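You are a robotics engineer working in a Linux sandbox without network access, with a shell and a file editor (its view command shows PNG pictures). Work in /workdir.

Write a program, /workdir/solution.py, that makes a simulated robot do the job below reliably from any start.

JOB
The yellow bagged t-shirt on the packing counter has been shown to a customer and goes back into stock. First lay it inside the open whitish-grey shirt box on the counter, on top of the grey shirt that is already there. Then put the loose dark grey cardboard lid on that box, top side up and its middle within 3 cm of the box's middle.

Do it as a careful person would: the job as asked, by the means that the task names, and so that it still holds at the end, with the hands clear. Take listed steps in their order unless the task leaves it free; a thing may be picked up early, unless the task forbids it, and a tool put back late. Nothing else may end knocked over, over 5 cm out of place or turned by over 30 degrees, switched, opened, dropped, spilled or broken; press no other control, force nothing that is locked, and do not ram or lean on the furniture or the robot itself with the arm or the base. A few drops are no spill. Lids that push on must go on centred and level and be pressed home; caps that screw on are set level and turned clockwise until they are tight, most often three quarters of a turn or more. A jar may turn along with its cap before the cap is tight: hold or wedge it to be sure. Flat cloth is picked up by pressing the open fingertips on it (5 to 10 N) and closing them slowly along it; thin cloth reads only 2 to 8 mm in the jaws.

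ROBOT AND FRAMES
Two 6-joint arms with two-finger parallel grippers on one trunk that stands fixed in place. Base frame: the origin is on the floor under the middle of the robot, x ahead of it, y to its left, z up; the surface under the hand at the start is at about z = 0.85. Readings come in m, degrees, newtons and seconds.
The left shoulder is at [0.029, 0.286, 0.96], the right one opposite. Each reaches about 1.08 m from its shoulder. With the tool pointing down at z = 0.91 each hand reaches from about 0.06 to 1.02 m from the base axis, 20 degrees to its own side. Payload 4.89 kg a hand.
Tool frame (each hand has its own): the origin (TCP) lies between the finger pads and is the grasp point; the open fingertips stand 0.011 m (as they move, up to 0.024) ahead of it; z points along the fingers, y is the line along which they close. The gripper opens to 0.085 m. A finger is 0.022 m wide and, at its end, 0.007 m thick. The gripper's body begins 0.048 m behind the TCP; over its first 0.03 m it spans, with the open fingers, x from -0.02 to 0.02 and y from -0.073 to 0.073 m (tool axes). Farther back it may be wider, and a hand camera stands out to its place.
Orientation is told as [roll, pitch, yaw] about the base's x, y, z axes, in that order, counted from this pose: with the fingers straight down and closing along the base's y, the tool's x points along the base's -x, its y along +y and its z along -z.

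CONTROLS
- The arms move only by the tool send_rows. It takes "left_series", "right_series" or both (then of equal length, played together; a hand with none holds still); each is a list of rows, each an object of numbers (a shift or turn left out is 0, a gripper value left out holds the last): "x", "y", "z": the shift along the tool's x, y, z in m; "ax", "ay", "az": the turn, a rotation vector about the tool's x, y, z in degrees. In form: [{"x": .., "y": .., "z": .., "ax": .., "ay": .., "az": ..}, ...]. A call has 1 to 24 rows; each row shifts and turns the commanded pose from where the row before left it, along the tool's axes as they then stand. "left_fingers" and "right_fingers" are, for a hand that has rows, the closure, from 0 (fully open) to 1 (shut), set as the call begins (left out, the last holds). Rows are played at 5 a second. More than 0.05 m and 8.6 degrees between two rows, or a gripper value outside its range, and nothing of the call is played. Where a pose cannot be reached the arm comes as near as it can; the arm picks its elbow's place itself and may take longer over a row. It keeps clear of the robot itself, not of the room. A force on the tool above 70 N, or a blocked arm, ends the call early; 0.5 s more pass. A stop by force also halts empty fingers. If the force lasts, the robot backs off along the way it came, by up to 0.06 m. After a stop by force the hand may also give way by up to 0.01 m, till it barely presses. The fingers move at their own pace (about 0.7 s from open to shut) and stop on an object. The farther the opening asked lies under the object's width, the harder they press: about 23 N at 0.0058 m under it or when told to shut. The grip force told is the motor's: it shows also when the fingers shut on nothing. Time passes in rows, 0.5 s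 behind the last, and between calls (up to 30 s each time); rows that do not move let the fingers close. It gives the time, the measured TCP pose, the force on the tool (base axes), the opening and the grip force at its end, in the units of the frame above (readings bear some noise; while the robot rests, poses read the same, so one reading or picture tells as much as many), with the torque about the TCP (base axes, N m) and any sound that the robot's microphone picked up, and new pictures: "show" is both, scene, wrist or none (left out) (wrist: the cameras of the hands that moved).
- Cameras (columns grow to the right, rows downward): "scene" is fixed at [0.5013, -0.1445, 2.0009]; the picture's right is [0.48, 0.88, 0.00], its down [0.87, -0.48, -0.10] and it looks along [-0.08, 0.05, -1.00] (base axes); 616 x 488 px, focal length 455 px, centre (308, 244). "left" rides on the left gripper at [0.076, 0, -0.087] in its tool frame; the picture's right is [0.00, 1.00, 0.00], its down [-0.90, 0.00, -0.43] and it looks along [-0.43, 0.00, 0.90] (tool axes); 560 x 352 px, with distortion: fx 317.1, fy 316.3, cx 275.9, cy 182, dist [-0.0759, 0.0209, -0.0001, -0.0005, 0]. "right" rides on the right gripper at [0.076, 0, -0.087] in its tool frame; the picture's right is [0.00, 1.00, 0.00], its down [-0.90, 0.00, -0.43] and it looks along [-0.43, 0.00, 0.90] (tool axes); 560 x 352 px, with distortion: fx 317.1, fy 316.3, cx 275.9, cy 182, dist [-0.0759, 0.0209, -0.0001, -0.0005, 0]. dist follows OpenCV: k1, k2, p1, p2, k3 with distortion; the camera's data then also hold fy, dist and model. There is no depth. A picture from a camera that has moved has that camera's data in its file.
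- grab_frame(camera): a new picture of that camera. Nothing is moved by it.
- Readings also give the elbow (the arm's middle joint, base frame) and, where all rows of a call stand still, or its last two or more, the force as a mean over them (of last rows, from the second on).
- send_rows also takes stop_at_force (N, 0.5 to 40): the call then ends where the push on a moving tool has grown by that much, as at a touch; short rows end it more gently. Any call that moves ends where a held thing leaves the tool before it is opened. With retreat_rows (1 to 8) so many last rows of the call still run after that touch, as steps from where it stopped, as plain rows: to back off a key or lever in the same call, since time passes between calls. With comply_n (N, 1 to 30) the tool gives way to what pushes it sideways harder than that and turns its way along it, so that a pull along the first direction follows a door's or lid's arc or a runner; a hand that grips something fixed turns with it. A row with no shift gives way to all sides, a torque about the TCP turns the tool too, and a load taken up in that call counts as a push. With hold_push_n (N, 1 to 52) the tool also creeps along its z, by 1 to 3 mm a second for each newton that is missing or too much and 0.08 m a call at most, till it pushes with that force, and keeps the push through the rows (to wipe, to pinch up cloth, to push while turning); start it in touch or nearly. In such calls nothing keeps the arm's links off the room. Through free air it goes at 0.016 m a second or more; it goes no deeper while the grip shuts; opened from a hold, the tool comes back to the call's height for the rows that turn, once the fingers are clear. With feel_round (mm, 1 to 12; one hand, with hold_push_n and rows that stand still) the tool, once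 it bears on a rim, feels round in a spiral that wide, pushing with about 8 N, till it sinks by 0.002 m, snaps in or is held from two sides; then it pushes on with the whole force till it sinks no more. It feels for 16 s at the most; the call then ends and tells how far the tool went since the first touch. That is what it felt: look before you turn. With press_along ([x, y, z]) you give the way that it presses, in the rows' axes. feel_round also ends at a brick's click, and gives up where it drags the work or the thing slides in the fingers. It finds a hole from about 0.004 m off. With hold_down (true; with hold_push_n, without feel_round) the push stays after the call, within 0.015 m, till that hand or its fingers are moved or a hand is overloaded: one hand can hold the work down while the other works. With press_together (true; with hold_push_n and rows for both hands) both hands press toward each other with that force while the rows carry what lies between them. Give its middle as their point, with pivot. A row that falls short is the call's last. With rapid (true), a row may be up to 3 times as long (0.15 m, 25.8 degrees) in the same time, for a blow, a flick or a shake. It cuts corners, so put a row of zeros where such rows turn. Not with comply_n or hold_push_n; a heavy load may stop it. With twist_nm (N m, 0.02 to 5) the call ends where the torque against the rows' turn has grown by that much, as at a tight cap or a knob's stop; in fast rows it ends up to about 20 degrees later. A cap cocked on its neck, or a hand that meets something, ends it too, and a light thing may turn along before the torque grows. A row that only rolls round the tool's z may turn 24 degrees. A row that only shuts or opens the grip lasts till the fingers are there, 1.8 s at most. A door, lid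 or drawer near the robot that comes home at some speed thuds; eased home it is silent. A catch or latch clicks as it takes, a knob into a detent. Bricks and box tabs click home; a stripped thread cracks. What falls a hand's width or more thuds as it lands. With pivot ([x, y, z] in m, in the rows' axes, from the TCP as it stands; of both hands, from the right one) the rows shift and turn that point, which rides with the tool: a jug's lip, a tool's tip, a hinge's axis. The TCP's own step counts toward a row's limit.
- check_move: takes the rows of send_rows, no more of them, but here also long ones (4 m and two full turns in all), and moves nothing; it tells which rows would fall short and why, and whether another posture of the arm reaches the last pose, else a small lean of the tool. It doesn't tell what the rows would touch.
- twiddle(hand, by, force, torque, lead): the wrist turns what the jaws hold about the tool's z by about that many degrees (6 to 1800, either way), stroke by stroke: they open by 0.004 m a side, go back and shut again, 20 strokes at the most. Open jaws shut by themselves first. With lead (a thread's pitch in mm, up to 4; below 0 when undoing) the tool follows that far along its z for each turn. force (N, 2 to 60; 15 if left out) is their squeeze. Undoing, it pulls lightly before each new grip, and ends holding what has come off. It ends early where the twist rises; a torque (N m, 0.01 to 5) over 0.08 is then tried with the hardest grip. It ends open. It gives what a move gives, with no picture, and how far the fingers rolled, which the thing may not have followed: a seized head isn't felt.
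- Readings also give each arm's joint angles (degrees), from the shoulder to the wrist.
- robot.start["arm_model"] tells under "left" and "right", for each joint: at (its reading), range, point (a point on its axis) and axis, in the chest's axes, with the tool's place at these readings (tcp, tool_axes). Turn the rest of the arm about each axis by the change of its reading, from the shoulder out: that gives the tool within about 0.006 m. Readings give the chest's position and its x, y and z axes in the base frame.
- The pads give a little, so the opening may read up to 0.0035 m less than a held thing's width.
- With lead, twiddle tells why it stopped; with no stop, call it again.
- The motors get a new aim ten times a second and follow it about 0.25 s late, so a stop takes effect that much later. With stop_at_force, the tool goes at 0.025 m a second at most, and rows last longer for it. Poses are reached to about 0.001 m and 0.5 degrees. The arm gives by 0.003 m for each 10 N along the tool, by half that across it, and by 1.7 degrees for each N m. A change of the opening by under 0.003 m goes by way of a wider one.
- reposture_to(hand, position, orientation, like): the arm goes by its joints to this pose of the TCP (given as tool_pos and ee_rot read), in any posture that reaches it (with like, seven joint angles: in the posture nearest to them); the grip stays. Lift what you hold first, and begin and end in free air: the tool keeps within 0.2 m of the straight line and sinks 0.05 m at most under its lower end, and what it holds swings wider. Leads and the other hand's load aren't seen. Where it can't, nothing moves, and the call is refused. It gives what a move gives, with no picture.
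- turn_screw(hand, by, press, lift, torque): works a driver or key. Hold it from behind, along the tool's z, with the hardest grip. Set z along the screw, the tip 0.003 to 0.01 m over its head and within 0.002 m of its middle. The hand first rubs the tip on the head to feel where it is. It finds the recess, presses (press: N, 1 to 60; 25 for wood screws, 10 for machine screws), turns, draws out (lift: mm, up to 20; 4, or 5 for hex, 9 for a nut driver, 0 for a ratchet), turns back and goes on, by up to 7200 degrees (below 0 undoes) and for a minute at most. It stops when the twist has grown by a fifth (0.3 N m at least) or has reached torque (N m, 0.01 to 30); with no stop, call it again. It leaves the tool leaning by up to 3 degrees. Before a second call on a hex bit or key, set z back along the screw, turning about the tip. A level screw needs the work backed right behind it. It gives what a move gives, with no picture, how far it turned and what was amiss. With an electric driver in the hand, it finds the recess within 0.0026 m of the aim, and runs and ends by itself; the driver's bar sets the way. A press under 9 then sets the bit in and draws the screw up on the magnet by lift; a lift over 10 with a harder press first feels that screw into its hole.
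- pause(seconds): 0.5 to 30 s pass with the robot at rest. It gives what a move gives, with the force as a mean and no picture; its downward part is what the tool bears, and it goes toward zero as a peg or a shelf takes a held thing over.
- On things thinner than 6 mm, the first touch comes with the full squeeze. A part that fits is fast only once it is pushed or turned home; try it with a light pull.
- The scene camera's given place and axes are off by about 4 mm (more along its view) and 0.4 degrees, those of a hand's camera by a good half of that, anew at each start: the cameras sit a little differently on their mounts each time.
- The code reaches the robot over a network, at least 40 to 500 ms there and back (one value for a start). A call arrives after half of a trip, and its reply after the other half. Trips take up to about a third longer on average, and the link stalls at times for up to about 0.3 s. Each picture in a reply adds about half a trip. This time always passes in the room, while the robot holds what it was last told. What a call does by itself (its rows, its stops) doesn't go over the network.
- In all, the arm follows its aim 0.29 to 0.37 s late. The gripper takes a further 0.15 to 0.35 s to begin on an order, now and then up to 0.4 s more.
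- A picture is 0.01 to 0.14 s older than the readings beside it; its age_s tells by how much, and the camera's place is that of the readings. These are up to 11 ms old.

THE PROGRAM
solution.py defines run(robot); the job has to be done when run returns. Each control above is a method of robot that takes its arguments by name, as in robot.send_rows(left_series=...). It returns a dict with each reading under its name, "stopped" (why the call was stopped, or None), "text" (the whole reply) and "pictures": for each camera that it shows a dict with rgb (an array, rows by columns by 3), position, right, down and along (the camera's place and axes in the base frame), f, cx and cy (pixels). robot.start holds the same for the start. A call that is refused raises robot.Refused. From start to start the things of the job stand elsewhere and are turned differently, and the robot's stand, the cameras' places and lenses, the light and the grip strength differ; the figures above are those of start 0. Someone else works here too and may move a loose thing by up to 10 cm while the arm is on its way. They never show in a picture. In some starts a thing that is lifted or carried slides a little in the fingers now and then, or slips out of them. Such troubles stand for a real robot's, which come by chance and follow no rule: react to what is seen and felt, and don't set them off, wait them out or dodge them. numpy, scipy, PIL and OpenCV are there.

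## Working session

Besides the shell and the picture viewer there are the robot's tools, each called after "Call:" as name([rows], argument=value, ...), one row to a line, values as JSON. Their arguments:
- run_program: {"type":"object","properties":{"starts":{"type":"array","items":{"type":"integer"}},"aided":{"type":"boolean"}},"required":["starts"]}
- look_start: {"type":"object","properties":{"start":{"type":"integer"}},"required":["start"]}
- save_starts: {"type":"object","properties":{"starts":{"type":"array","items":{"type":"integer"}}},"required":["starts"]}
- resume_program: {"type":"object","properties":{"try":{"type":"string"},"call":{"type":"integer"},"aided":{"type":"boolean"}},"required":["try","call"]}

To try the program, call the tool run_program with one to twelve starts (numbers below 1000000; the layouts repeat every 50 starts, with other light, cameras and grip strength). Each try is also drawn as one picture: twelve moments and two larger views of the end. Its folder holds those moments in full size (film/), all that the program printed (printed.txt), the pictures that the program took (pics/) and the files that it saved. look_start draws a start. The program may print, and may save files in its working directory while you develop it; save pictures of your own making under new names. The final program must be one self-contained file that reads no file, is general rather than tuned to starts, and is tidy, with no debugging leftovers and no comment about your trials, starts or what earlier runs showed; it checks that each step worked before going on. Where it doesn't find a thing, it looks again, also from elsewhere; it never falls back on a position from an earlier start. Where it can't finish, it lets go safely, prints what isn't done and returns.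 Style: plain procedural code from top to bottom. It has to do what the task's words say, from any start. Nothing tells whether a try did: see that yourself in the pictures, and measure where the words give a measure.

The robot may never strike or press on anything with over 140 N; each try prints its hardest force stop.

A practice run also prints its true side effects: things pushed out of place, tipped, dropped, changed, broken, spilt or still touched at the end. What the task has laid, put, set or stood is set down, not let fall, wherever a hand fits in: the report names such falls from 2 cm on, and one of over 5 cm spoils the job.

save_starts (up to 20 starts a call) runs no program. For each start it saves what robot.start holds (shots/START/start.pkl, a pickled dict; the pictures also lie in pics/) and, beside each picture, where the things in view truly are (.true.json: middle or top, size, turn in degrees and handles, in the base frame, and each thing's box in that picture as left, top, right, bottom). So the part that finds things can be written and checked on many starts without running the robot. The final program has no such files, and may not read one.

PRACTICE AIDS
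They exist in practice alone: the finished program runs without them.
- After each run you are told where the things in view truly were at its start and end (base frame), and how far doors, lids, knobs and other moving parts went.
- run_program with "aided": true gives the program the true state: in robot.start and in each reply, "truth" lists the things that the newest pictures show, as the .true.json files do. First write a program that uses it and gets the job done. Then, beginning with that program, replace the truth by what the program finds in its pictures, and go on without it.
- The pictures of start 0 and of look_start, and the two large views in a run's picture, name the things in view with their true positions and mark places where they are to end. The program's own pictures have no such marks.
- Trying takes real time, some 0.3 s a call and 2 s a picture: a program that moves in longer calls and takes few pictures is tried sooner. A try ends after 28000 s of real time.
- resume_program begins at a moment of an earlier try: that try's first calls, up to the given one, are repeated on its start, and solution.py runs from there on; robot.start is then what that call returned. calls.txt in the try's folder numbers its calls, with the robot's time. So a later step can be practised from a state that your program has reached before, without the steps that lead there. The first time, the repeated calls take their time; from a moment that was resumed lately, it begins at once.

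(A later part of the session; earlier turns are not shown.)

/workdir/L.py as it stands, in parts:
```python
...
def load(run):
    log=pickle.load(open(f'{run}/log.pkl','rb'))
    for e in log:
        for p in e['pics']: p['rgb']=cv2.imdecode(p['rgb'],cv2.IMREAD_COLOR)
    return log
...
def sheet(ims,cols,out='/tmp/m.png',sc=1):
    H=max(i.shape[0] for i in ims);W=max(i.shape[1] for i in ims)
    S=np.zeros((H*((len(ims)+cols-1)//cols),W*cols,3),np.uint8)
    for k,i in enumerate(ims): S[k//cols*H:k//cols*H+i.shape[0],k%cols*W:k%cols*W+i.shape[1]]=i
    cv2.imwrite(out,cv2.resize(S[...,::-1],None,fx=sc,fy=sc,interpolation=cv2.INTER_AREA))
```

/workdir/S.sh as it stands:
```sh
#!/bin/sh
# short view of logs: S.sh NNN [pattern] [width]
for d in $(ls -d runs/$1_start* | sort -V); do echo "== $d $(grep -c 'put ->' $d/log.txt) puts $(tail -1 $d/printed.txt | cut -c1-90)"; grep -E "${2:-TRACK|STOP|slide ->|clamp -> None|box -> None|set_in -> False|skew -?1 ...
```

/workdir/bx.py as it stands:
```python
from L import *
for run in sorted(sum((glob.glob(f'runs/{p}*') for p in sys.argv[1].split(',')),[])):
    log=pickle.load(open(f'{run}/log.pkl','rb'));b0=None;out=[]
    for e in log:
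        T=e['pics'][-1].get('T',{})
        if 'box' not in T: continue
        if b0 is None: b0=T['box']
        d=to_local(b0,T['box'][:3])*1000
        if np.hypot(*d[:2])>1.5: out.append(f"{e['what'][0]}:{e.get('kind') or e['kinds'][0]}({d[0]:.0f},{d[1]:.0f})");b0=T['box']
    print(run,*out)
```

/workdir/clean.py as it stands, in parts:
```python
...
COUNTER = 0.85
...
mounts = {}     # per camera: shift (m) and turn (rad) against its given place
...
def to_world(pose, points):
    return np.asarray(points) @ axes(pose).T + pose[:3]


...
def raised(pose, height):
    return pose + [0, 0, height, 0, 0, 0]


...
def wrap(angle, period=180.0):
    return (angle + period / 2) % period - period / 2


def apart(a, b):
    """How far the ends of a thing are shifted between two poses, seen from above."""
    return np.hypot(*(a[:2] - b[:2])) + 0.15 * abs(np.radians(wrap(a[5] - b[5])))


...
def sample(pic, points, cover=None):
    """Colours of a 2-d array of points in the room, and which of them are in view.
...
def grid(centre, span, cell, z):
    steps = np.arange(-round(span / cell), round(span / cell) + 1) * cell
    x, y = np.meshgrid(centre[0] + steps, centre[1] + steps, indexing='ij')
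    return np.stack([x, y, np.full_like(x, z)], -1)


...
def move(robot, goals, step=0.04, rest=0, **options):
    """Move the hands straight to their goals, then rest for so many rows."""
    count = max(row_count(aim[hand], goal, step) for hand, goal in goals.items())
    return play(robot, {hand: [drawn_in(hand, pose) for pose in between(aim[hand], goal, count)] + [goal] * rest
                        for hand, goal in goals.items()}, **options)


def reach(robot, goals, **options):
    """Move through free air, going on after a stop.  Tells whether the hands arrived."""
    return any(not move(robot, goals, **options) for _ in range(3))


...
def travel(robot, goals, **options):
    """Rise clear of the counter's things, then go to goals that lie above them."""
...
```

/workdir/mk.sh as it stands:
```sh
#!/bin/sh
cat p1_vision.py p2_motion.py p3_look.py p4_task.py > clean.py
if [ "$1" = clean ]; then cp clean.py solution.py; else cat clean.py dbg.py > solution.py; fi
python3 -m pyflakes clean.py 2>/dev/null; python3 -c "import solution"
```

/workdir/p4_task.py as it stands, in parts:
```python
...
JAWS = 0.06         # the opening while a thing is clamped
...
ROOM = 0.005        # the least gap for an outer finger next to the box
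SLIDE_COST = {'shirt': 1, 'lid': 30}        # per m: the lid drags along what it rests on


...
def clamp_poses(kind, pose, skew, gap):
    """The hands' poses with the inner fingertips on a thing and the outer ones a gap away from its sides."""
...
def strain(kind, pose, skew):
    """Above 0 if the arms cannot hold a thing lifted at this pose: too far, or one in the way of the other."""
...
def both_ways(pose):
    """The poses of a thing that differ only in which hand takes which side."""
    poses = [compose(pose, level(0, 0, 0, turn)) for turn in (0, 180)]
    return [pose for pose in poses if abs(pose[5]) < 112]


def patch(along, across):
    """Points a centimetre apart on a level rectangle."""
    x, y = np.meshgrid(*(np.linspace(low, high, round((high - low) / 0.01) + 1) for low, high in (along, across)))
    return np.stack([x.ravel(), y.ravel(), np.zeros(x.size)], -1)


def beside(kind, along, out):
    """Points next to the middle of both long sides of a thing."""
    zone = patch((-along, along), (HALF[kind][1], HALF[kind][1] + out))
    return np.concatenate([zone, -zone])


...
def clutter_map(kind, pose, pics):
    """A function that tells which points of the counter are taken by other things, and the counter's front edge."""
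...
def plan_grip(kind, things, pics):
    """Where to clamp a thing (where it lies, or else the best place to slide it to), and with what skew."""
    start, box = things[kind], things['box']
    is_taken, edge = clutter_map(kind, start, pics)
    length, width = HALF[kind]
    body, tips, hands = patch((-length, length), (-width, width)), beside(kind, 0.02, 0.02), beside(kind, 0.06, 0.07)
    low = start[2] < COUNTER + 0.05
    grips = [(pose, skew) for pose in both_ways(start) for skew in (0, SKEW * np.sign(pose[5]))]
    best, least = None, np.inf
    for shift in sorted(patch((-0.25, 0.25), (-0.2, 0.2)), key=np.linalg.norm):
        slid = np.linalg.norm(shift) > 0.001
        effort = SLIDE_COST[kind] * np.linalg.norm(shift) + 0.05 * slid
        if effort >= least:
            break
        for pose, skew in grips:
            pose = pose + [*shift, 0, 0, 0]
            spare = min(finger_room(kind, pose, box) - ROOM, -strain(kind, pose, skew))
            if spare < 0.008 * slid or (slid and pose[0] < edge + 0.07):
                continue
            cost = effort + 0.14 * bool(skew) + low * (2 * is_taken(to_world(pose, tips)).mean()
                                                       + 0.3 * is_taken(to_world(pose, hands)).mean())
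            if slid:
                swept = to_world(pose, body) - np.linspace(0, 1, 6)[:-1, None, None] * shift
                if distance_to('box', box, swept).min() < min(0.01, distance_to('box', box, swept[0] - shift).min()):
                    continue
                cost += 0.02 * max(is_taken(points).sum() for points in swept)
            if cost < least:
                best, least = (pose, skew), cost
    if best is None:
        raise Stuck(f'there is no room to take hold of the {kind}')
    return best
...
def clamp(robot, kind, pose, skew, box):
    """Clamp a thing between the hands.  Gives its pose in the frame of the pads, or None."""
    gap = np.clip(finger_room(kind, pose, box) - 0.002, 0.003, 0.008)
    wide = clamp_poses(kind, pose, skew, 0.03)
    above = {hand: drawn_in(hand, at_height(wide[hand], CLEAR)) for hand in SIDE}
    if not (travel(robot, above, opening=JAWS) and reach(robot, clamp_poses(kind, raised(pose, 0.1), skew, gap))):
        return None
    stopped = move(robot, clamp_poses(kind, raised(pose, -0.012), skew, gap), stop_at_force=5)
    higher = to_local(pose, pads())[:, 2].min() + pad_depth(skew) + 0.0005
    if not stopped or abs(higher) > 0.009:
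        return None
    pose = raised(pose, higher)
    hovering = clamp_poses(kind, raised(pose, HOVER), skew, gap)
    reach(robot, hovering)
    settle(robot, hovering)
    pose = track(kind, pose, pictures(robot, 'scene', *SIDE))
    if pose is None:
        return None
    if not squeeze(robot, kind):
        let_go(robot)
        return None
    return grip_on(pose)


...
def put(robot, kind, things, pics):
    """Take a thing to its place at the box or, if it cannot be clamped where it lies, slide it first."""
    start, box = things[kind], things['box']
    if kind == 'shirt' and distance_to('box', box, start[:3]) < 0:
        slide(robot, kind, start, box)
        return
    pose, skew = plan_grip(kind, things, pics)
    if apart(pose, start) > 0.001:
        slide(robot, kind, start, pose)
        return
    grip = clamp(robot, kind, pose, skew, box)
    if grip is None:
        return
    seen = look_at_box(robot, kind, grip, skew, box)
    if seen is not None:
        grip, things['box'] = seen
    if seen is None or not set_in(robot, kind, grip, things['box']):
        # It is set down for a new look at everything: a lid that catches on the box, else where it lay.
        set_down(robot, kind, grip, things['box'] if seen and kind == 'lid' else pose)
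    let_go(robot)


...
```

View /workdir/runs/029_start210/film.png

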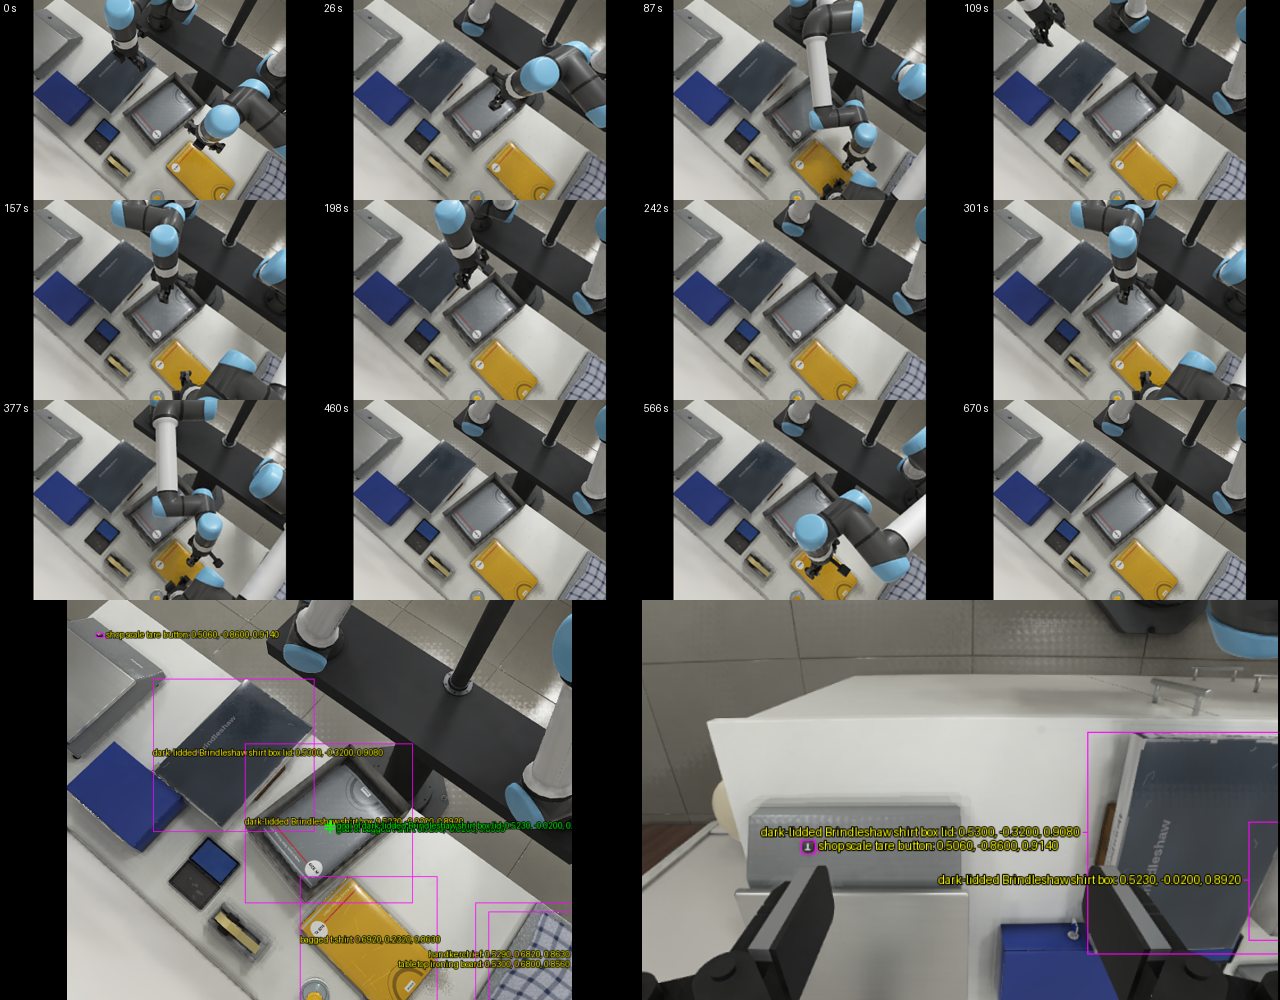

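```bash
cd /workdir && ls runs/029_start210/film | tr '\n' ' '; cat > /tmp/c.py <<'E'
import sys;sys.path.insert(0,'/workdir')
from L import *
log=load('runs/029_start210')
S=[e for e in log if e['what']=='survey']
for e in S:
    print([np.round(t['centre'],3).tolist()+[t.get('tilt'),t['size']] for t in e['pics'][0]['truth'] if t['name']=='water bottle'] or [np.round(t['centre'],3).tolist()+[t.get('tilt'),t['size']] for p in e['pics'] for t in p['truth'] if t['name']=='water bottle'][:1])
e=S[1];mounts.update(e['mounts'])
f,edge=clutter_map('shirt',e['things']['shirt'],e['pics']);print(edge)
P=grid((0.65,0.2),0.4,0.002,COUNTER)
T=f(P.reshape(-1,3)).reshape(P.shape[:2])
im=np.dstack([255-T*200]*3).astype(np.uint8)
for p in to_world(e['things']['shirt'],beside('shirt',0.06,0.07)): cv2.circle(im,(int((p[1]+0.2)/0.002),int((p[0]-0.25)/0.002)),1,(255,0,0),-1)
rgb,seen=sample(e['pics'][-2],P)
import glob
g=sorted(glob.glob('runs/029_start210/film/*'))
sheet([im,(rgb*seen[...,None]).astype(np.uint8),cv2.imread(g[8])[88:,100:500,::-1]],3)
names={}
for p in e['pics']:
    for t in p['truth']:
        if 'centre' in t: names[t['name']]=(np.round(t['centre'],3).tolist(),np.round(t['size'],3).tolist())
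for k,v in names.items(): print(k[:30],v)
E
python3 /tmp/c.py
```

```text
00_0s.png 01_26s.png 02_87s.png 03_109s.png 04_157s.png 05_198s.png 06_242s.png 07_301s.png 08_377s.png 09_460s.png 10_566s.png 11_670s.png [[0.85, 0.2, 0.956, 0, [0.064, 0.064, 0.213]]]
[[0.85, 0.2, 0.956, 0, [0.064, 0.064, 0.213]]]
[[0.85, 0.2, 0.956, 0, [0.064, 0.064, 0.213]]]
[[0.85, 0.2, 0.956, 0, [0.064, 0.064, 0.213]]]
[[0.85, 0.2, 0.956, 0, [0.064, 0.064, 0.213]]]
[[0.85, 0.2, 0.956, 0, [0.064, 0.064, 0.213]]]
[[0.85, 0.2, 0.956, 0, [0.064, 0.064, 0.213]]]
[[0.85, 0.2, 0.956, 0, [0.064, 0.064, 0.213]]]
[[0.85, 0.2, 0.956, 0, [0.064, 0.064, 0.213]]]
0.345Traceback (most recent call last):
  File "/tmp/c.py", line 20, in <module>
    if 'centre' in t: names[t['name']]=(np.round(t['centre'],3).tolist(),np.round(t['size'],3).tolist())
                                                                                  ~^^^^^^^^
KeyError: 'size'
```

View /tmp/m.png

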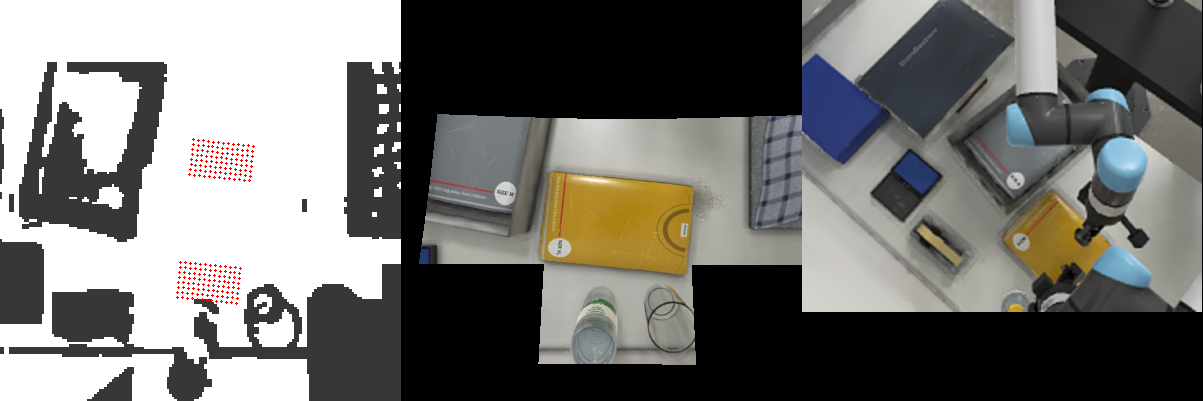

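```bash
cd /workdir && cp p4_task.py /tmp/p4_029.py && python3 - <<'E'
s=open('p4_task.py').read()
def rep(a,b):
    global s
    assert s.count(a)==1,a
    s=s.replace(a,b)
rep("""SLIDE_COST = {'shirt': 1, 'lid': 30}        # per m: the lid drags along what it rests on
""","""WORKTOP = 0.455     # farther than this from the counter's front edge stand tall things, some too clear to be seen
SLIDE_COST = {'shirt': 1, 'lid': 30}        # per m: the lid drags along what it rests on

missed = []         # the poses at which a clamp has failed
""")
rep("""    low = start[2] < COUNTER + 0.05
""","""    wrists = patch((-0.11, 0.06), (-width - 0.09, width + 0.09))
    low = start[2] < COUNTER + 0.05
""")
rep("""            if slid:
                swept""","""            cost += 10 * max(to_world(pose, wrists)[:, 0].max() - edge - WORKTOP, 0)
            cost += 0.15 * sum(apart(pose, other) < 0.03 for other in missed)
            if slid:
                swept""")
rep("""    if not (travel(robot, above, opening=JAWS) and reach(robot, clamp_poses(kind, raised(pose, 0.1), skew, gap))):
        return None
""","""    if not travel(robot, above, opening=JAWS, rest=1):
        return None
    if move(robot, clamp_poses(kind, raised(pose, 0.1), skew, gap), stop_at_force=8):
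        return None
""")
rep("""    if grip is None:
        return
""","""    if grip is None:
        missed.append(pose)
        return
""")
open('p4_task.py','w').write(s)
E
./mk.sh; cat tmc.py
```

```text
from clean import *
import clean,truth,time
from multiprocessing import Pool
def tp(k,t): return np.array([*t['centre'][:2],t['centre'][2]+THICK[k]/2,0,0,wrap(t['yaw']-90)])
def one(s):
    rng=np.random.default_rng(s);out=[]
    T=truth.things(s);o=truth.main3(T);th={k:tp(k,o[k]) for k in HALF}
    dx,dy=th['lid'][0]-.53,th['lid'][1]+.32
    def is_taken(p): return ((p[:,1]>.495+dy)&(p[:,0]>.347+dx))|(p[:,0]>.81+dx)
    clean.clutter_map=lambda *a:(is_taken,.347+dx)
    body=patch((-.144,.144),(-.088,.088));n=0
    for _ in range(200):
        a=rng.uniform(0,2*np.pi);r=rng.uniform(.04,.1)
        p=th['shirt']+[r*np.cos(a),r*np.sin(a),0,0,0,rng.uniform(-10,10)]
        w=to_world(p,body)
        if is_taken(w).any() or distance_to('box',th['box'],w).min()<0.003 or w[:,0].min()<.33+dx: continue
        p[5]=wrap(p[5])
        try: q,sk=plan_grip('shirt',{**th,'shirt':p},[]);out.append((s,p,q,sk,min(strain('shirt',b,sk) for b in both_ways(th['box']))))
        except Stuck: out.append((s,p,None,0,0))
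        n+=1
        if n==6: break
    return out
with Pool(2) as P: R=sum(P.map(one,range(40),1),[])
print(len(R),'none',sum(r[2] is None for r in R),'slides',sum(r[2] is not None and apart(r[1],r[2])>.001 for r in R),'skew',sum(r[3]!=0 for r in R),'box strain max',max(r[4] for r in R))
for s,p,q,sk,b in R:
    if q is None: print('NONE',s,np.round(p,3))
    elif np.hypot(*(q-p)[:2])>.12: print('long',s,np.round(p[[0,1,5]],3),np.round((q-p)[:2],2),sk)
```

```bash
cd /workdir && export OMP_NUM_THREADS=1 OPENBLAS_NUM_THREADS=1 && python3 - <<'E'
s=open('tmc.py').read()
s=s.replace("        p[5]=wrap(p[5])\n","        p[5]=wrap(p[5])\n        if n==0: p=th['shirt'].copy()\n")
s=s.replace("out.append((s,p,q,sk,min(strain('shirt',b,sk) for b in both_ways(th['box']))))","out.append((s,p,q,sk,min(strain('shirt',b,sk) for b in both_ways(th['box']))));W=to_world(q,patch((-.11,.06),(-.178,.178)));d=np.hypot(W[:,0]-.85-dx,W[:,1]-.2-dy).min()-.032;(d<.015 or (n==0 and apart(p,q)>.001)) and print('nominal' if n==0 else 'near',s,np.round(p[[0,1,5]],3),np.round((q-p)[:2],2),sk,round(d,3),flush=True)")
open('tmc2.py','w').write(s)
E
time python3 tmc2.py
```

```text
nominal 1 [0.455 0.315 5.   ] [-0.01  0.01] 0 0.301
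nominal 0 [ 0.451  0.286 -1.   ] [0.03 0.01] 0 0.279
nominal 3 [0.541 0.28  0.   ] [-0.07  0.  ] 0 0.337
nominal 5 [ 0.605  0.229 -4.   ] [0.   0.04] 0 0.157
nominal 10 [ 0.654  0.299 85.   ] [-0.04  0.  ] -12.0 0.036
nominal 12 [ 0.599  0.271 51.   ] [-0.02 -0.02] 0 0.114
nominal 16 [0.677 0.368 1.   ] [-0.06 -0.01] 0 0.189
nominal 21 [ 0.733  0.275 15.   ] [-0.04 -0.03] 0 0.145
nominal 22 [0.579 0.406 3.   ] [ 0.   -0.02] 0 0.221
nominal 25 [ 0.601  0.224 -9.   ] [0.   0.03] 0 0.269
nominal 26 [ 0.643  0.273 62.   ] [-0.1  -0.02] 0 0.092
nominal 28 [ 0.674  0.366 -1.   ] [-0.03 -0.03] 0 0.216
nominal 39 [0.674 0.363 2.   ] [-0.03 -0.03] 0 0.159
240 none 0 slides 104 skew 22 box strain max -0.03606183637086083
long 12 [ 0.687  0.309 53.985] [-0.13 -0.05] 0
real	1m5.709s
user	1m59.023s
sys	0m0.192s
```

```bash
cd /workdir; ./mk.sh
```

```text
(no output)
```

Call:
run_program(starts=[210,260,310,207,257,226,262,222,223,224,227,229], aided=true)

```text
start 210: the program ran to its end; ended at 362 s after 163 calls; force stops 0; side effects: none; picture: runs/030_start210/film.png
truly, at the start (base frame, m): bagged t-shirt middle [0.654, 0.299, 0.863], turned -5.0 degrees; dark-lidded Brindleshaw shirt box top [0.523, -0.02, 0.853], turned 79.0 degrees; dark-lidded Brindleshaw shirt box lid middle [0.53, -0.32, 0.908], turned 90.0 degrees; dark-lidded Brindleshaw shirt box middle [0.523, -0.02, 0.892], turned 79.0 degrees; lid middle [0.85, 0.2, 1.06], turned -90.0 degrees; water bottle middle [0.85, 0.2, 0.956], turned -90.0 degrees; black-marked Brivenn t-shirt carton middle [0.53, -0.32, 0.886], turned 90.0 degrees; bagged t-shirt middle [0.523, -0.02, 0.867], turned 79.0 degrees; tumbler middle [0.85, 0.32, 0.896], turned -90.0 degrees; ink pad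 middle [0.81, -0.181, 0.858], turned -90.0 degrees; tape dispenser middle [0.86, -0.02, 0.886], turned -90.0 degrees
truly, at the end (base frame, m): dark-lidded Brindleshaw shirt box lid middle [0.522, -0.024, 0.92], turned 79.0 degrees; dark-lidded Brindleshaw shirt box middle [0.522, -0.023, 0.892], turned 79.0 degrees; shop scale tare button middle [0.506, -0.86, 0.914], slid to -0.0 (shut 0.0, open 0.002); handkerchief middle [0.529, 0.682, 0.863]; tabletop ironing board middle [0.53, 0.68, 0.856], turned 90.0 degrees
truly, parts that move: shop scale tare button slides from 0 (shut) to 2 (open) mm: -0 at the start, -0 to -0 on the way, -0 at the end; cash box key turns from 0 (shut) to 90 (open) degrees: 0 at the start, 0 to 0 on the way, 0 at the end; cash box lid turns from 0 (shut) to 105 (open) degrees: -0 at the start, -0 to -0 on the way, -0 at the end; top packing counter drawer slides from 0 (shut) to 488 (open) mm: 0 at the start, 0 to 0 on the way, 0 at the end
Done: the shirt is in the box and the lid is on.

start 260: the program ran to its end; ended at 407 s after 155 calls; force stops 0; side effects: none; picture: runs/030_start260/film.png
truly, at the start (base frame, m): bagged t-shirt middle [0.654, 0.299, 0.863], turned -5.0 degrees; dark-lidded Brindleshaw shirt box top [0.523, -0.02, 0.853], turned 79.0 degrees; dark-lidded Brindleshaw shirt box lid middle [0.53, -0.32, 0.908], turned 90.0 degrees; dark-lidded Brindleshaw shirt box middle [0.523, -0.02, 0.892], turned 79.0 degrees; lid middle [0.85, 0.2, 1.06], turned -90.0 degrees; water bottle middle [0.85, 0.2, 0.956], turned -90.0 degrees; black-marked Brivenn t-shirt carton middle [0.53, -0.32, 0.886], turned 90.0 degrees; tumbler middle [0.85, 0.32, 0.896], turned -90.0 degrees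; bagged t-shirt middle [0.523, -0.02, 0.867], turned 79.0 degrees; pen pot middle [0.86, 0.46, 0.899], turned -90.0 degrees; cash box key middle [0.706, -0.459, 0.886], turned to 0.0 degrees (shut 0.0, open 90.0); ink pad middle [0.81, -0.181, 0.858], turned -90.0 degrees; cash box lid middle [0.791, -0.46, 0.913], turned to -0.0 degrees (shut 0.0, open 105.0)
truly, at the end (base frame, m): dark-lidded Brindleshaw shirt box lid middle [0.521, -0.024, 0.92], turned 79.0 degrees; dark-lidded Brindleshaw shirt box middle [0.522, -0.023, 0.892], turned 79.0 degrees; shop scale tare button middle [0.506, -0.86, 0.914], slid to -0.0 (shut 0.0, open 0.002); handkerchief middle [0.529, 0.682, 0.863]; tabletop ironing board middle [0.53, 0.68, 0.856], turned 90.0 degrees
truly, parts that move: cash box key turns from 0 (shut) to 90 (open) degrees: 0 at the start, 0 to 0 on the way, 0 at the end; cash box lid turns from 0 (shut) to 105 (open) degrees: -0 at the start, -0 to -0 on the way, -0 at the end; top packing counter drawer slides from 0 (shut) to 488 (open) mm: 0 at the start, 0 to 0 on the way, 0 at the end; shop scale tare button slides from 0 (shut) to 2 (open) mm: -0 at the start, -0 to -0 on the way, -0 at the end
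Done: the shirt is in the box and the lid is on.

start 310: the program ran to its end; ended at 401 s after 164 calls; force stops 0; side effects: none; picture: runs/030_start310/film.png
truly, at the start (base frame, m): bagged t-shirt middle [0.654, 0.299, 0.863], turned -5.0 degrees; dark-lidded Brindleshaw shirt box top [0.523, -0.02, 0.853], turned 79.0 degrees; dark-lidded Brindleshaw shirt box lid middle [0.53, -0.32, 0.908], turned 90.0 degrees; dark-lidded Brindleshaw shirt box middle [0.523, -0.02, 0.892], turned 79.0 degrees; black-marked Brivenn t-shirt carton middle [0.53, -0.32, 0.886], turned 90.0 degrees; lid middle [0.85, 0.2, 1.06], turned -90.0 degrees; bagged t-shirt middle [0.523, -0.02, 0.867], turned 79.0 degrees; water bottle middle [0.85, 0.2, 0.956], turned -90.0 degrees; cash box key middle [0.706, -0.459, 0.886], turned to 0.0 degrees (shut 0.0, open 90.0); ink pad middle [0.81, -0.181, 0.858], turned -90.0 degrees
truly, at the end (base frame, m): dark-lidded Brindleshaw shirt box lid middle [0.521, -0.023, 0.92], turned 78.0 degrees; dark-lidded Brindleshaw shirt box middle [0.522, -0.023, 0.892], turned 79.0 degrees; shop scale tare button middle [0.506, -0.86, 0.914], slid to -0.0 (shut 0.0, open 0.002); handkerchief middle [0.529, 0.682, 0.863]; tabletop ironing board middle [0.53, 0.68, 0.856], turned 90.0 degrees
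truly, parts that move: cash box key turns from 0 (shut) to 90 (open) degrees: 0 at the start, 0 to 0 on the way, 0 at the end; cash box lid turns from 0 (shut) to 105 (open) degrees: -0 at the start, -0 to -0 on the way, -0 at the end; top packing counter drawer slides from 0 (shut) to 488 (open) mm: 0 at the start, 0 to 0 on the way, 0 at the end; shop scale tare button slides from 0 (shut) to 2 (open) mm: -0 at the start, -0 to -0 on the way, -0 at the end
Done: the shirt is in the box and the lid is on.

start 207: the program ran to its end; ended at 503 s after 196 calls; force stops 0; side effects: none; picture: runs/030_start207/film.png
truly, at the start (base frame, m): bagged t-shirt middle [0.613, 0.308, 0.863], turned -175.0 degrees; dark-lidded Brindleshaw shirt box top [0.468, -0.052, 0.853], turned 90.0 degrees; dark-lidded Brindleshaw shirt box lid middle [0.53, -0.32, 0.908], turned 90.0 degrees; dark-lidded Brindleshaw shirt box middle [0.468, -0.052, 0.892], turned 90.0 degrees; black-marked Brivenn t-shirt carton middle [0.53, -0.32, 0.886], turned 90.0 degrees; cash box key middle [0.706, -0.459, 0.886], turned to 0.0 degrees (shut 0.0, open 90.0); cash box lid middle [0.791, -0.46, 0.913], turned to -0.0 degrees (shut 0.0, open 105.0); ink pad middle [0.739, -0.22, 0.858], turned -90.0 degrees; cash box middle [0.79, -0.46, 0.88], turned 90.0 degrees; bagged t-shirt middle [0.468, -0.052, 0.867], turned 90.0 degrees; water bottle middle [0.85, 0.2, 0.956], turned -90.0 degrees; tumbler middle [0.85, 0.32, 0.896], turned -90.0 degrees
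truly, at the end (base frame, m): dark-lidded Brindleshaw shirt box lid middle [0.468, -0.05, 0.92], turned 90.0 degrees; dark-lidded Brindleshaw shirt box middle [0.468, -0.051, 0.892], turned 90.0 degrees; shop scale tare button middle [0.507, -0.86, 0.914], slid to -0.0 (shut 0.0, open 0.002); handkerchief middle [0.529, 0.682, 0.863]; tabletop ironing board middle [0.53, 0.68, 0.856], turned 90.0 degrees
truly, parts that move: cash box key turns from 0 (shut) to 90 (open) degrees: 0 at the start, 0 to 0 on the way, 0 at the end; cash box lid turns from 0 (shut) to 105 (open) degrees: -0 at the start, -0 to -0 on the way, -0 at the end; top packing counter drawer slides from 0 (shut) to 488 (open) mm: 0 at the start, 0 to 0 on the way, 0 at the end; shop scale tare button slides from 0 (shut) to 2 (open) mm: -0 at the start, -0 to -0 on the way, -0 at the end
Done: the shirt is in the box and the lid is on.

start 257: the program ran to its end; ended at 377 s after 163 calls; force stops 0; side effects: none; picture: runs/030_start257/film.png
truly, at the start (base frame, m): bagged t-shirt middle [0.613, 0.308, 0.863], turned -175.0 degrees; dark-lidded Brindleshaw shirt box top [0.468, -0.052, 0.853], turned 90.0 degrees; dark-lidded Brindleshaw shirt box lid middle [0.53, -0.32, 0.908], turned 90.0 degrees; dark-lidded Brindleshaw shirt box middle [0.468, -0.052, 0.892], turned 90.0 degrees; cash box key middle [0.706, -0.459, 0.886], turned to 0.0 degrees (shut 0.0, open 90.0); cash box lid middle [0.791, -0.46, 0.913], turned to -0.0 degrees (shut 0.0, open 105.0); cash box middle [0.79, -0.46, 0.88], turned 90.0 degrees; ink pad middle [0.739, -0.22, 0.858], turned -90.0 degrees; lid middle [0.85, 0.2, 1.06], turned -90.0 degrees; bagged t-shirt middle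 [0.468, -0.052, 0.867], turned 90.0 degrees; water bottle middle [0.85, 0.2, 0.956], turned -90.0 degrees
truly, at the end (base frame, m): dark-lidded Brindleshaw shirt box lid middle [0.467, -0.054, 0.92], turned 90.0 degrees; dark-lidded Brindleshaw shirt box middle [0.468, -0.054, 0.892], turned 90.0 degrees; shop scale tare button middle [0.507, -0.86, 0.914], slid to -0.0 (shut 0.0, open 0.002); handkerchief middle [0.529, 0.682, 0.863]; tabletop ironing board middle [0.53, 0.68, 0.856], turned 90.0 degrees
truly, parts that move: cash box key turns from 0 (shut) to 90 (open) degrees: 0 at the start, 0 to 0 on the way, 0 at the end; cash box lid turns from 0 (shut) to 105 (open) degrees: -0 at the start, -0 to -0 on the way, -0 at the end; top packing counter drawer slides from 0 (shut) to 488 (open) mm: 0 at the start, 0 to 0 on the way, 0 at the end; shop scale tare button slides from 0 (shut) to 2 (open) mm: -0 at the start, -0 to -0 on the way, -0 at the end
Done: the shirt is in the box and the lid is on.

start 226: the program ran to its end; ended at 372 s after 163 calls; force stops 0; side effects: none; picture: runs/030_start226/film.png
truly, at the start (base frame, m): bagged t-shirt middle [0.643, 0.273, 0.863], turned 152.0 degrees; dark-lidded Brindleshaw shirt box top [0.58, -0.039, 0.853], turned 90.0 degrees; dark-lidded Brindleshaw shirt box lid middle [0.53, -0.32, 0.908], turned 90.0 degrees; dark-lidded Brindleshaw shirt box middle [0.58, -0.039, 0.892], turned 90.0 degrees; black-marked Brivenn t-shirt carton middle [0.53, -0.32, 0.886], turned 90.0 degrees; lid middle [0.85, 0.2, 1.06], turned -90.0 degrees; bagged t-shirt middle [0.58, -0.039, 0.867], turned 90.0 degrees; water bottle middle [0.85, 0.2, 0.956], turned -90.0 degrees
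truly, at the end (base frame, m): dark-lidded Brindleshaw shirt box lid middle [0.581, -0.04, 0.92], turned 91.0 degrees; dark-lidded Brindleshaw shirt box middle [0.58, -0.04, 0.892], turned 90.0 degrees; shop scale tare button middle [0.506, -0.86, 0.914], slid to -0.0 (shut 0.0, open 0.002); handkerchief middle [0.529, 0.682, 0.863]; tabletop ironing board middle [0.53, 0.68, 0.856], turned 90.0 degrees
truly, parts that move: shop scale tare button slides from 0 (shut) to 2 (open) mm: -0 at the start, -0 to -0 on the way, -0 at the end; cash box key turns from 0 (shut) to 90 (open) degrees: 0 at the start, 0 to 0 on the way, 0 at the end; cash box lid turns from 0 (shut) to 105 (open) degrees: -0 at the start, -0 to -0 on the way, -0 at the end
Done: the shirt is in the box and the lid is on.

start 262: the program ran to its end; ended at 368 s after 157 calls; force stops 0; side effects: none; picture: runs/030_start262/film.png
truly, at the start (base frame, m): bagged t-shirt middle [0.599, 0.271, 0.863], turned -39.0 degrees; dark-lidded Brindleshaw shirt box top [0.63, -0.04, 0.853], turned 90.0 degrees; dark-lidded Brindleshaw shirt box lid middle [0.58, -0.32, 0.908], turned 90.0 degrees; dark-lidded Brindleshaw shirt box middle [0.63, -0.04, 0.892], turned 90.0 degrees; black-marked Brivenn t-shirt carton middle [0.58, -0.32, 0.886], turned 90.0 degrees; bagged t-shirt middle [0.63, -0.04, 0.867], turned 90.0 degrees
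truly, at the end (base frame, m): dark-lidded Brindleshaw shirt box lid middle [0.627, -0.04, 0.92], turned 90.0 degrees; dark-lidded Brindleshaw shirt box middle [0.63, -0.04, 0.892], turned 90.0 degrees
truly, parts that move: cash box key turns from 0 (shut) to 90 (open) degrees: 0 at the start, 0 to 0 on the way, 0 at the end; cash box lid turns from 0 (shut) to 105 (open) degrees: -0 at the start, -0 to -0 on the way, -0 at the end
Done: the shirt is in the box and the lid is on.

start 222: the program ran to its end; ended at 355 s after 163 calls; force stops 0; side effects: none; picture: runs/030_start222/film.png
truly, at the start (base frame, m): bagged t-shirt middle [0.579, 0.406, 0.863], turned -87.0 degrees; dark-lidded Brindleshaw shirt box top [0.62, 0.075, 0.853], turned 92.0 degrees; dark-lidded Brindleshaw shirt box lid middle [0.58, -0.27, 0.908], turned 90.0 degrees; dark-lidded Brindleshaw shirt box middle [0.62, 0.075, 0.892], turned 92.0 degrees; black-marked Brivenn t-shirt carton middle [0.58, -0.27, 0.886], turned 90.0 degrees; bagged t-shirt middle [0.62, 0.075, 0.867], turned 92.0 degrees; lid middle [0.9, 0.25, 1.06], turned -90.0 degrees; water bottle middle [0.9, 0.25, 0.956], turned -90.0 degrees; tumbler middle [0.9, 0.37, 0.896], turned -90.0 degrees; pen pot middle [0.91, 0.51, 0.899], turned -90.0 degrees; iron plug middle [0.985, 0.59, 1.05], turned -90.0 degrees; handkerchief middle [0.579, 0.732, 0.863]; tabletop ironing board middle [0.58, 0.73, 0.856], turned 90.0 degrees; cash box key middle [0.756, -0.409, 0.886], turned to 0.0 degrees (shut 0.0, open 90.0); iron cord middle [0.924, 0.624, 0.901]
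truly, at the end (base frame, m): dark-lidded Brindleshaw shirt box lid middle [0.619, 0.075, 0.92], turned 92.0 degrees; dark-lidded Brindleshaw shirt box middle [0.62, 0.074, 0.892], turned 92.0 degrees; shop scale tare button middle [0.556, -0.81, 0.914], slid to -0.0 (shut 0.0, open 0.002)
truly, parts that move: cash box key turns from 0 (shut) to 90 (open) degrees: 0 at the start, 0 to 0 on the way, 0 at the end; cash box lid turns from 0 (shut) to 105 (open) degrees: -0 at the start, -0 to -0 on the way, -0 at the end; top packing counter drawer slides from 0 (shut) to 488 (open) mm: 0 at the start, 0 to 0 on the way, 0 at the end; shop scale tare button slides from 0 (shut) to 2 (open) mm: -0 at the start, -0 to -0 on the way, -0 at the end
Done: the shirt is in the box and the lid is on.

start 223: the program ran to its end; ended at 279 s after 133 calls; force stops 0; side effects: none; picture: runs/030_start223/film.png
truly, at the start (base frame, m): bagged t-shirt middle [0.562, 0.28, 0.863], turned 90.0 degrees; dark-lidded Brindleshaw shirt box top [0.648, 0.016, 0.853], turned -77.0 degrees; dark-lidded Brindleshaw shirt box lid middle [0.63, -0.37, 0.908], turned 90.0 degrees; dark-lidded Brindleshaw shirt box middle [0.648, 0.016, 0.892], turned -77.0 degrees; black-marked Brivenn t-shirt carton middle [0.63, -0.37, 0.886], turned 90.0 degrees; bagged t-shirt middle [0.648, 0.016, 0.867], turned -77.0 degrees
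truly, at the end (base frame, m): dark-lidded Brindleshaw shirt box lid middle [0.645, 0.015, 0.92], turned 103.0 degrees; dark-lidded Brindleshaw shirt box middle [0.647, 0.015, 0.892], turned -77.0 degrees
truly, parts that move: cash box key turns from 0 (shut) to 90 (open) degrees: 0 at the start, 0 to 0 on the way, 0 at the end; cash box lid turns from 0 (shut) to 105 (open) degrees: -0 at the start, -0 to -0 on the way, -0 at the end; top packing counter drawer slides from 0 (shut) to 488 (open) mm: 0 at the start, 0 to 0 on the way, 0 at the end
Done: the shirt is in the box and the lid is on.

start 224: the program ran to its end; ended at 322 s after 136 calls; force stops 0; side effects: none; picture: runs/030_start224/film.png
truly, at the start (base frame, m): bagged t-shirt middle [0.562, 0.341, 0.863], turned -89.0 degrees; dark-lidded Brindleshaw shirt box top [0.582, 0.017, 0.853], turned 82.0 degrees; dark-lidded Brindleshaw shirt box lid middle [0.58, -0.32, 0.908], turned 90.0 degrees; dark-lidded Brindleshaw shirt box middle [0.582, 0.017, 0.892], turned 82.0 degrees; black-marked Brivenn t-shirt carton middle [0.58, -0.32, 0.886], turned 90.0 degrees; bagged t-shirt middle [0.582, 0.017, 0.867], turned 82.0 degrees; water bottle middle [0.9, 0.2, 0.956], turned -90.0 degrees; tumbler middle [0.9, 0.32, 0.896], turned -90.0 degrees
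truly, at the end (base frame, m): dark-lidded Brindleshaw shirt box lid middle [0.583, 0.018, 0.92], turned 82.0 degrees; dark-lidded Brindleshaw shirt box middle [0.582, 0.017, 0.892], turned 82.0 degrees
truly, parts that move: cash box key turns from 0 (shut) to 90 (open) degrees: 0 at the start, 0 to 0 on the way, 0 at the end; cash box lid turns from 0 (shut) to 105 (open) degrees: -0 at the start, -0 to -0 on the way, -0 at the end; shop scale tare button slides from 0 (shut) to 2 (open) mm: -0 at the start, -0 to -0 on the way, -0 at the end; top packing counter drawer slides from 0 (shut) to 488 (open) mm: 0 at the start, 0 to 0 on the way, 0 at the end
Done: the shirt is in the box and the lid is on.

start 227: the program ran to its end; ended at 332 s after 137 calls; force stops 0; side effects: none; picture: runs/030_start227/film.png
truly, at the start (base frame, m): bagged t-shirt middle [0.52, 0.423, 0.863], turned 90.0 degrees; dark-lidded Brindleshaw shirt box top [0.505, 0.117, 0.853], turned 106.0 degrees; dark-lidded Brindleshaw shirt box lid middle [0.53, -0.27, 0.908], turned 90.0 degrees; dark-lidded Brindleshaw shirt box middle [0.505, 0.117, 0.892], turned 106.0 degrees; black-marked Brivenn t-shirt carton middle [0.53, -0.27, 0.886], turned 90.0 degrees; bagged t-shirt middle [0.505, 0.117, 0.867], turned 106.0 degrees; water bottle middle [0.85, 0.25, 0.956], turned -90.0 degrees; tumbler middle [0.85, 0.37, 0.896], turned -90.0 degrees; pen pot middle [0.86, 0.51, 0.899], turned -90.0 degrees; ink pad middle [0.81, -0.127, 0.858], turned -90.0 degrees
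truly, at the end (base frame, m): dark-lidded Brindleshaw shirt box lid middle [0.506, 0.118, 0.92], turned 106.0 degrees; shop scale tare button middle [0.506, -0.81, 0.914], slid to -0.0 (shut 0.0, open 0.002)
truly, parts that move: cash box key turns from 0 (shut) to 90 (open) degrees: 0 at the start, 0 to 0 on the way, 0 at the end; cash box lid turns from 0 (shut) to 105 (open) degrees: -0 at the start, -0 to -0 on the way, -0 at the end; top packing counter drawer slides from 0 (shut) to 488 (open) mm: 0 at the start, 0 to 0 on the way, 0 at the end; shop scale tare button slides from 0 (shut) to 2 (open) mm: -0 at the start, -0 to -0 on the way, -0 at the end
Done: the shirt is in the box and the lid is on.

start 229: the program ran to its end; ended at 312 s after 135 calls; force stops 0; side effects: none; picture: runs/030_start229/film.png
truly, at the start (base frame, m): bagged t-shirt middle [0.585, 0.319, 0.863], turned -92.0 degrees; dark-lidded Brindleshaw shirt box top [0.512, -0.048, 0.853], turned -92.0 degrees; dark-lidded Brindleshaw shirt box lid middle [0.53, -0.37, 0.908], turned 90.0 degrees; dark-lidded Brindleshaw shirt box middle [0.512, -0.048, 0.892], turned -92.0 degrees; black-marked Brivenn t-shirt carton middle [0.53, -0.37, 0.886], turned 90.0 degrees; bagged t-shirt middle [0.512, -0.048, 0.867], turned -92.0 degrees; lid middle [0.85, 0.15, 1.06], turned -90.0 degrees; water bottle middle [0.85, 0.15, 0.956], turned -90.0 degrees; ink pad middle [0.81, -0.227, 0.858], turned -90.0 degrees; tumbler middle [0.85, 0.27, 0.896], turned -90.0 degrees
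truly, at the end (base frame, m): dark-lidded Brindleshaw shirt box lid middle [0.512, -0.049, 0.92], turned 87.0 degrees; dark-lidded Brindleshaw shirt box middle [0.512, -0.048, 0.892], turned -92.0 degrees; handkerchief middle [0.529, 0.632, 0.863]; tabletop ironing board middle [0.53, 0.63, 0.856], turned 90.0 degrees
truly, parts that move: cash box lid turns from 0 (shut) to 105 (open) degrees: -0 at the start, -0 to -0 on the way, -0 at the end; cash box key turns from 0 (shut) to 90 (open) degrees: 0 at the start, 0 to 0 on the way, 0 at the end; top packing counter drawer slides from 0 (shut) to 488 (open) mm: 0 at the start, 0 to 0 on the way, 0 at the end
Done: the shirt is in the box and the lid is on.
```

```bash
cd /workdir; ./S.sh 030 "TRACK|STOP|clamp -> None|box -> None|set_in -> False|skew -?12" 150 | sed 's/Done: the.*//' ; python3 bx.py 030 | grep "("; grep -h "STOP" runs/030_start207/log.txt | cut -c1-200
```

```text
== runs/030_start207 4 puts 
  53.7 plan_grip -> 0.6125 0.3109 0.8765 -0.0 0.0 -84.5 skew -12.0 F 0.1 -0.4 half 0.5383
  97.8 clamp -> None F -0.2 0.5 half 0.0973
== runs/030_start210 3 puts 
  47.9 plan_grip -> 0.6049 0.2972 0.8757 0.0 0.0 -95.4 skew -12.0 F 0.5 0.3 half 0.5411
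  86.3 TRACK shirt MOVED
 134.6 plan_grip -> 0.5740 0.2657 0.8758 0.0 0.0 -95.0 skew -12.0 F -0.2 0.6 half 0.5168
== runs/030_start222 3 puts 
  78.8 TRACK shirt MOVED
 302.7 TRACK lid shifted lid[0.3 0.2 -0.6 | -0.1 0.1 -0.3 tilt1][0. 0. 0.]
== runs/030_start223 2 puts 
== runs/030_start224 2 puts 
== runs/030_start226 3 puts 
 315.7 TRACK lid shifted lid[1.0 0.3 0.1 | 0.2 0.2 -1.0 tilt0][0. 0. 0.]
== runs/030_start227 2 puts 
== runs/030_start229 2 puts 
== runs/030_start257 3 puts 
  51.6 plan_grip -> 0.6131 0.3082 0.8757 -0.0 0.0 -84.5 skew -12.0 F -0.2 0.8 half 0.5371
  94.9 clamp -> None F -0.3 1.1 half 0.0974
 146.8 plan_grip -> 0.5569 0.3001 0.8755 -0.0 0.0 -85.8 skew -12.0 F -0.2 -0.4 half 0.5247
== runs/030_start260 3 puts 
  54.5 plan_grip -> 0.6131 0.2981 0.8756 0.0 0.0 -95.1 skew -12.0 F 0.3 -1.2 half 0.5384
  94.0 TRACK shirt MOVED
 148.4 plan_grip -> 0.5681 0.2872 0.8754 0.0 0.1 -95.4 skew -12.0 F 0.3 -0.6 half 0.5248
== runs/030_start262 3 puts 
== runs/030_start310 3 puts 
  50.5 plan_grip -> 0.6135 0.2983 0.8760 0.0 0.0 -95.3 skew -12.0 F 0.0 -0.4 half 0.5407
 145.8 plan_grip -> 0.6160 0.2980 0.8759 0.0 0.1 -94.9 skew -12.0 F -0.4 -0.9 half 0.5353
runs/030_start210 s:lid(-0,-3)
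runs/030_start257 s:lid(0,-2)
runs/030_start260 s:lid(-1,-2)
runs/030_start310 s:lid(1,-3)
  97.8 STOP stopped in row 3 (right hand): the force on the tool changed {'left': '0.6815 0.3266 0.9009 -12.0 -11.9 -84.5', 'right': '0.5402 0.2982 0.9032 11.9 12.0 -84.5'} []
 182.0 STOP stopped in row 3 (left hand): the force on the tool changed  {'left': '0.5345 0.2658 0.8999 0.1 0.1 -84.1'} []
 272.1 STOP stopped in row 3 (right hand): the force on the tool changed {'left': '0.5365 0.2371 0.8887 -12.5 -0.2 -83.9', 'right': '0.3998 0.2228 0.8879 12.1 -0.1 -83.9'} []
 416.0 STOP stopped in row 3 (left hand): the force on the tool changed  {'left': '0.5268 -0.2202 0.9364 -11.8 -0.1 0.1', 'right': '0.5289 -0.4174 0.9429 11.8 0.4 0.3'} []
```

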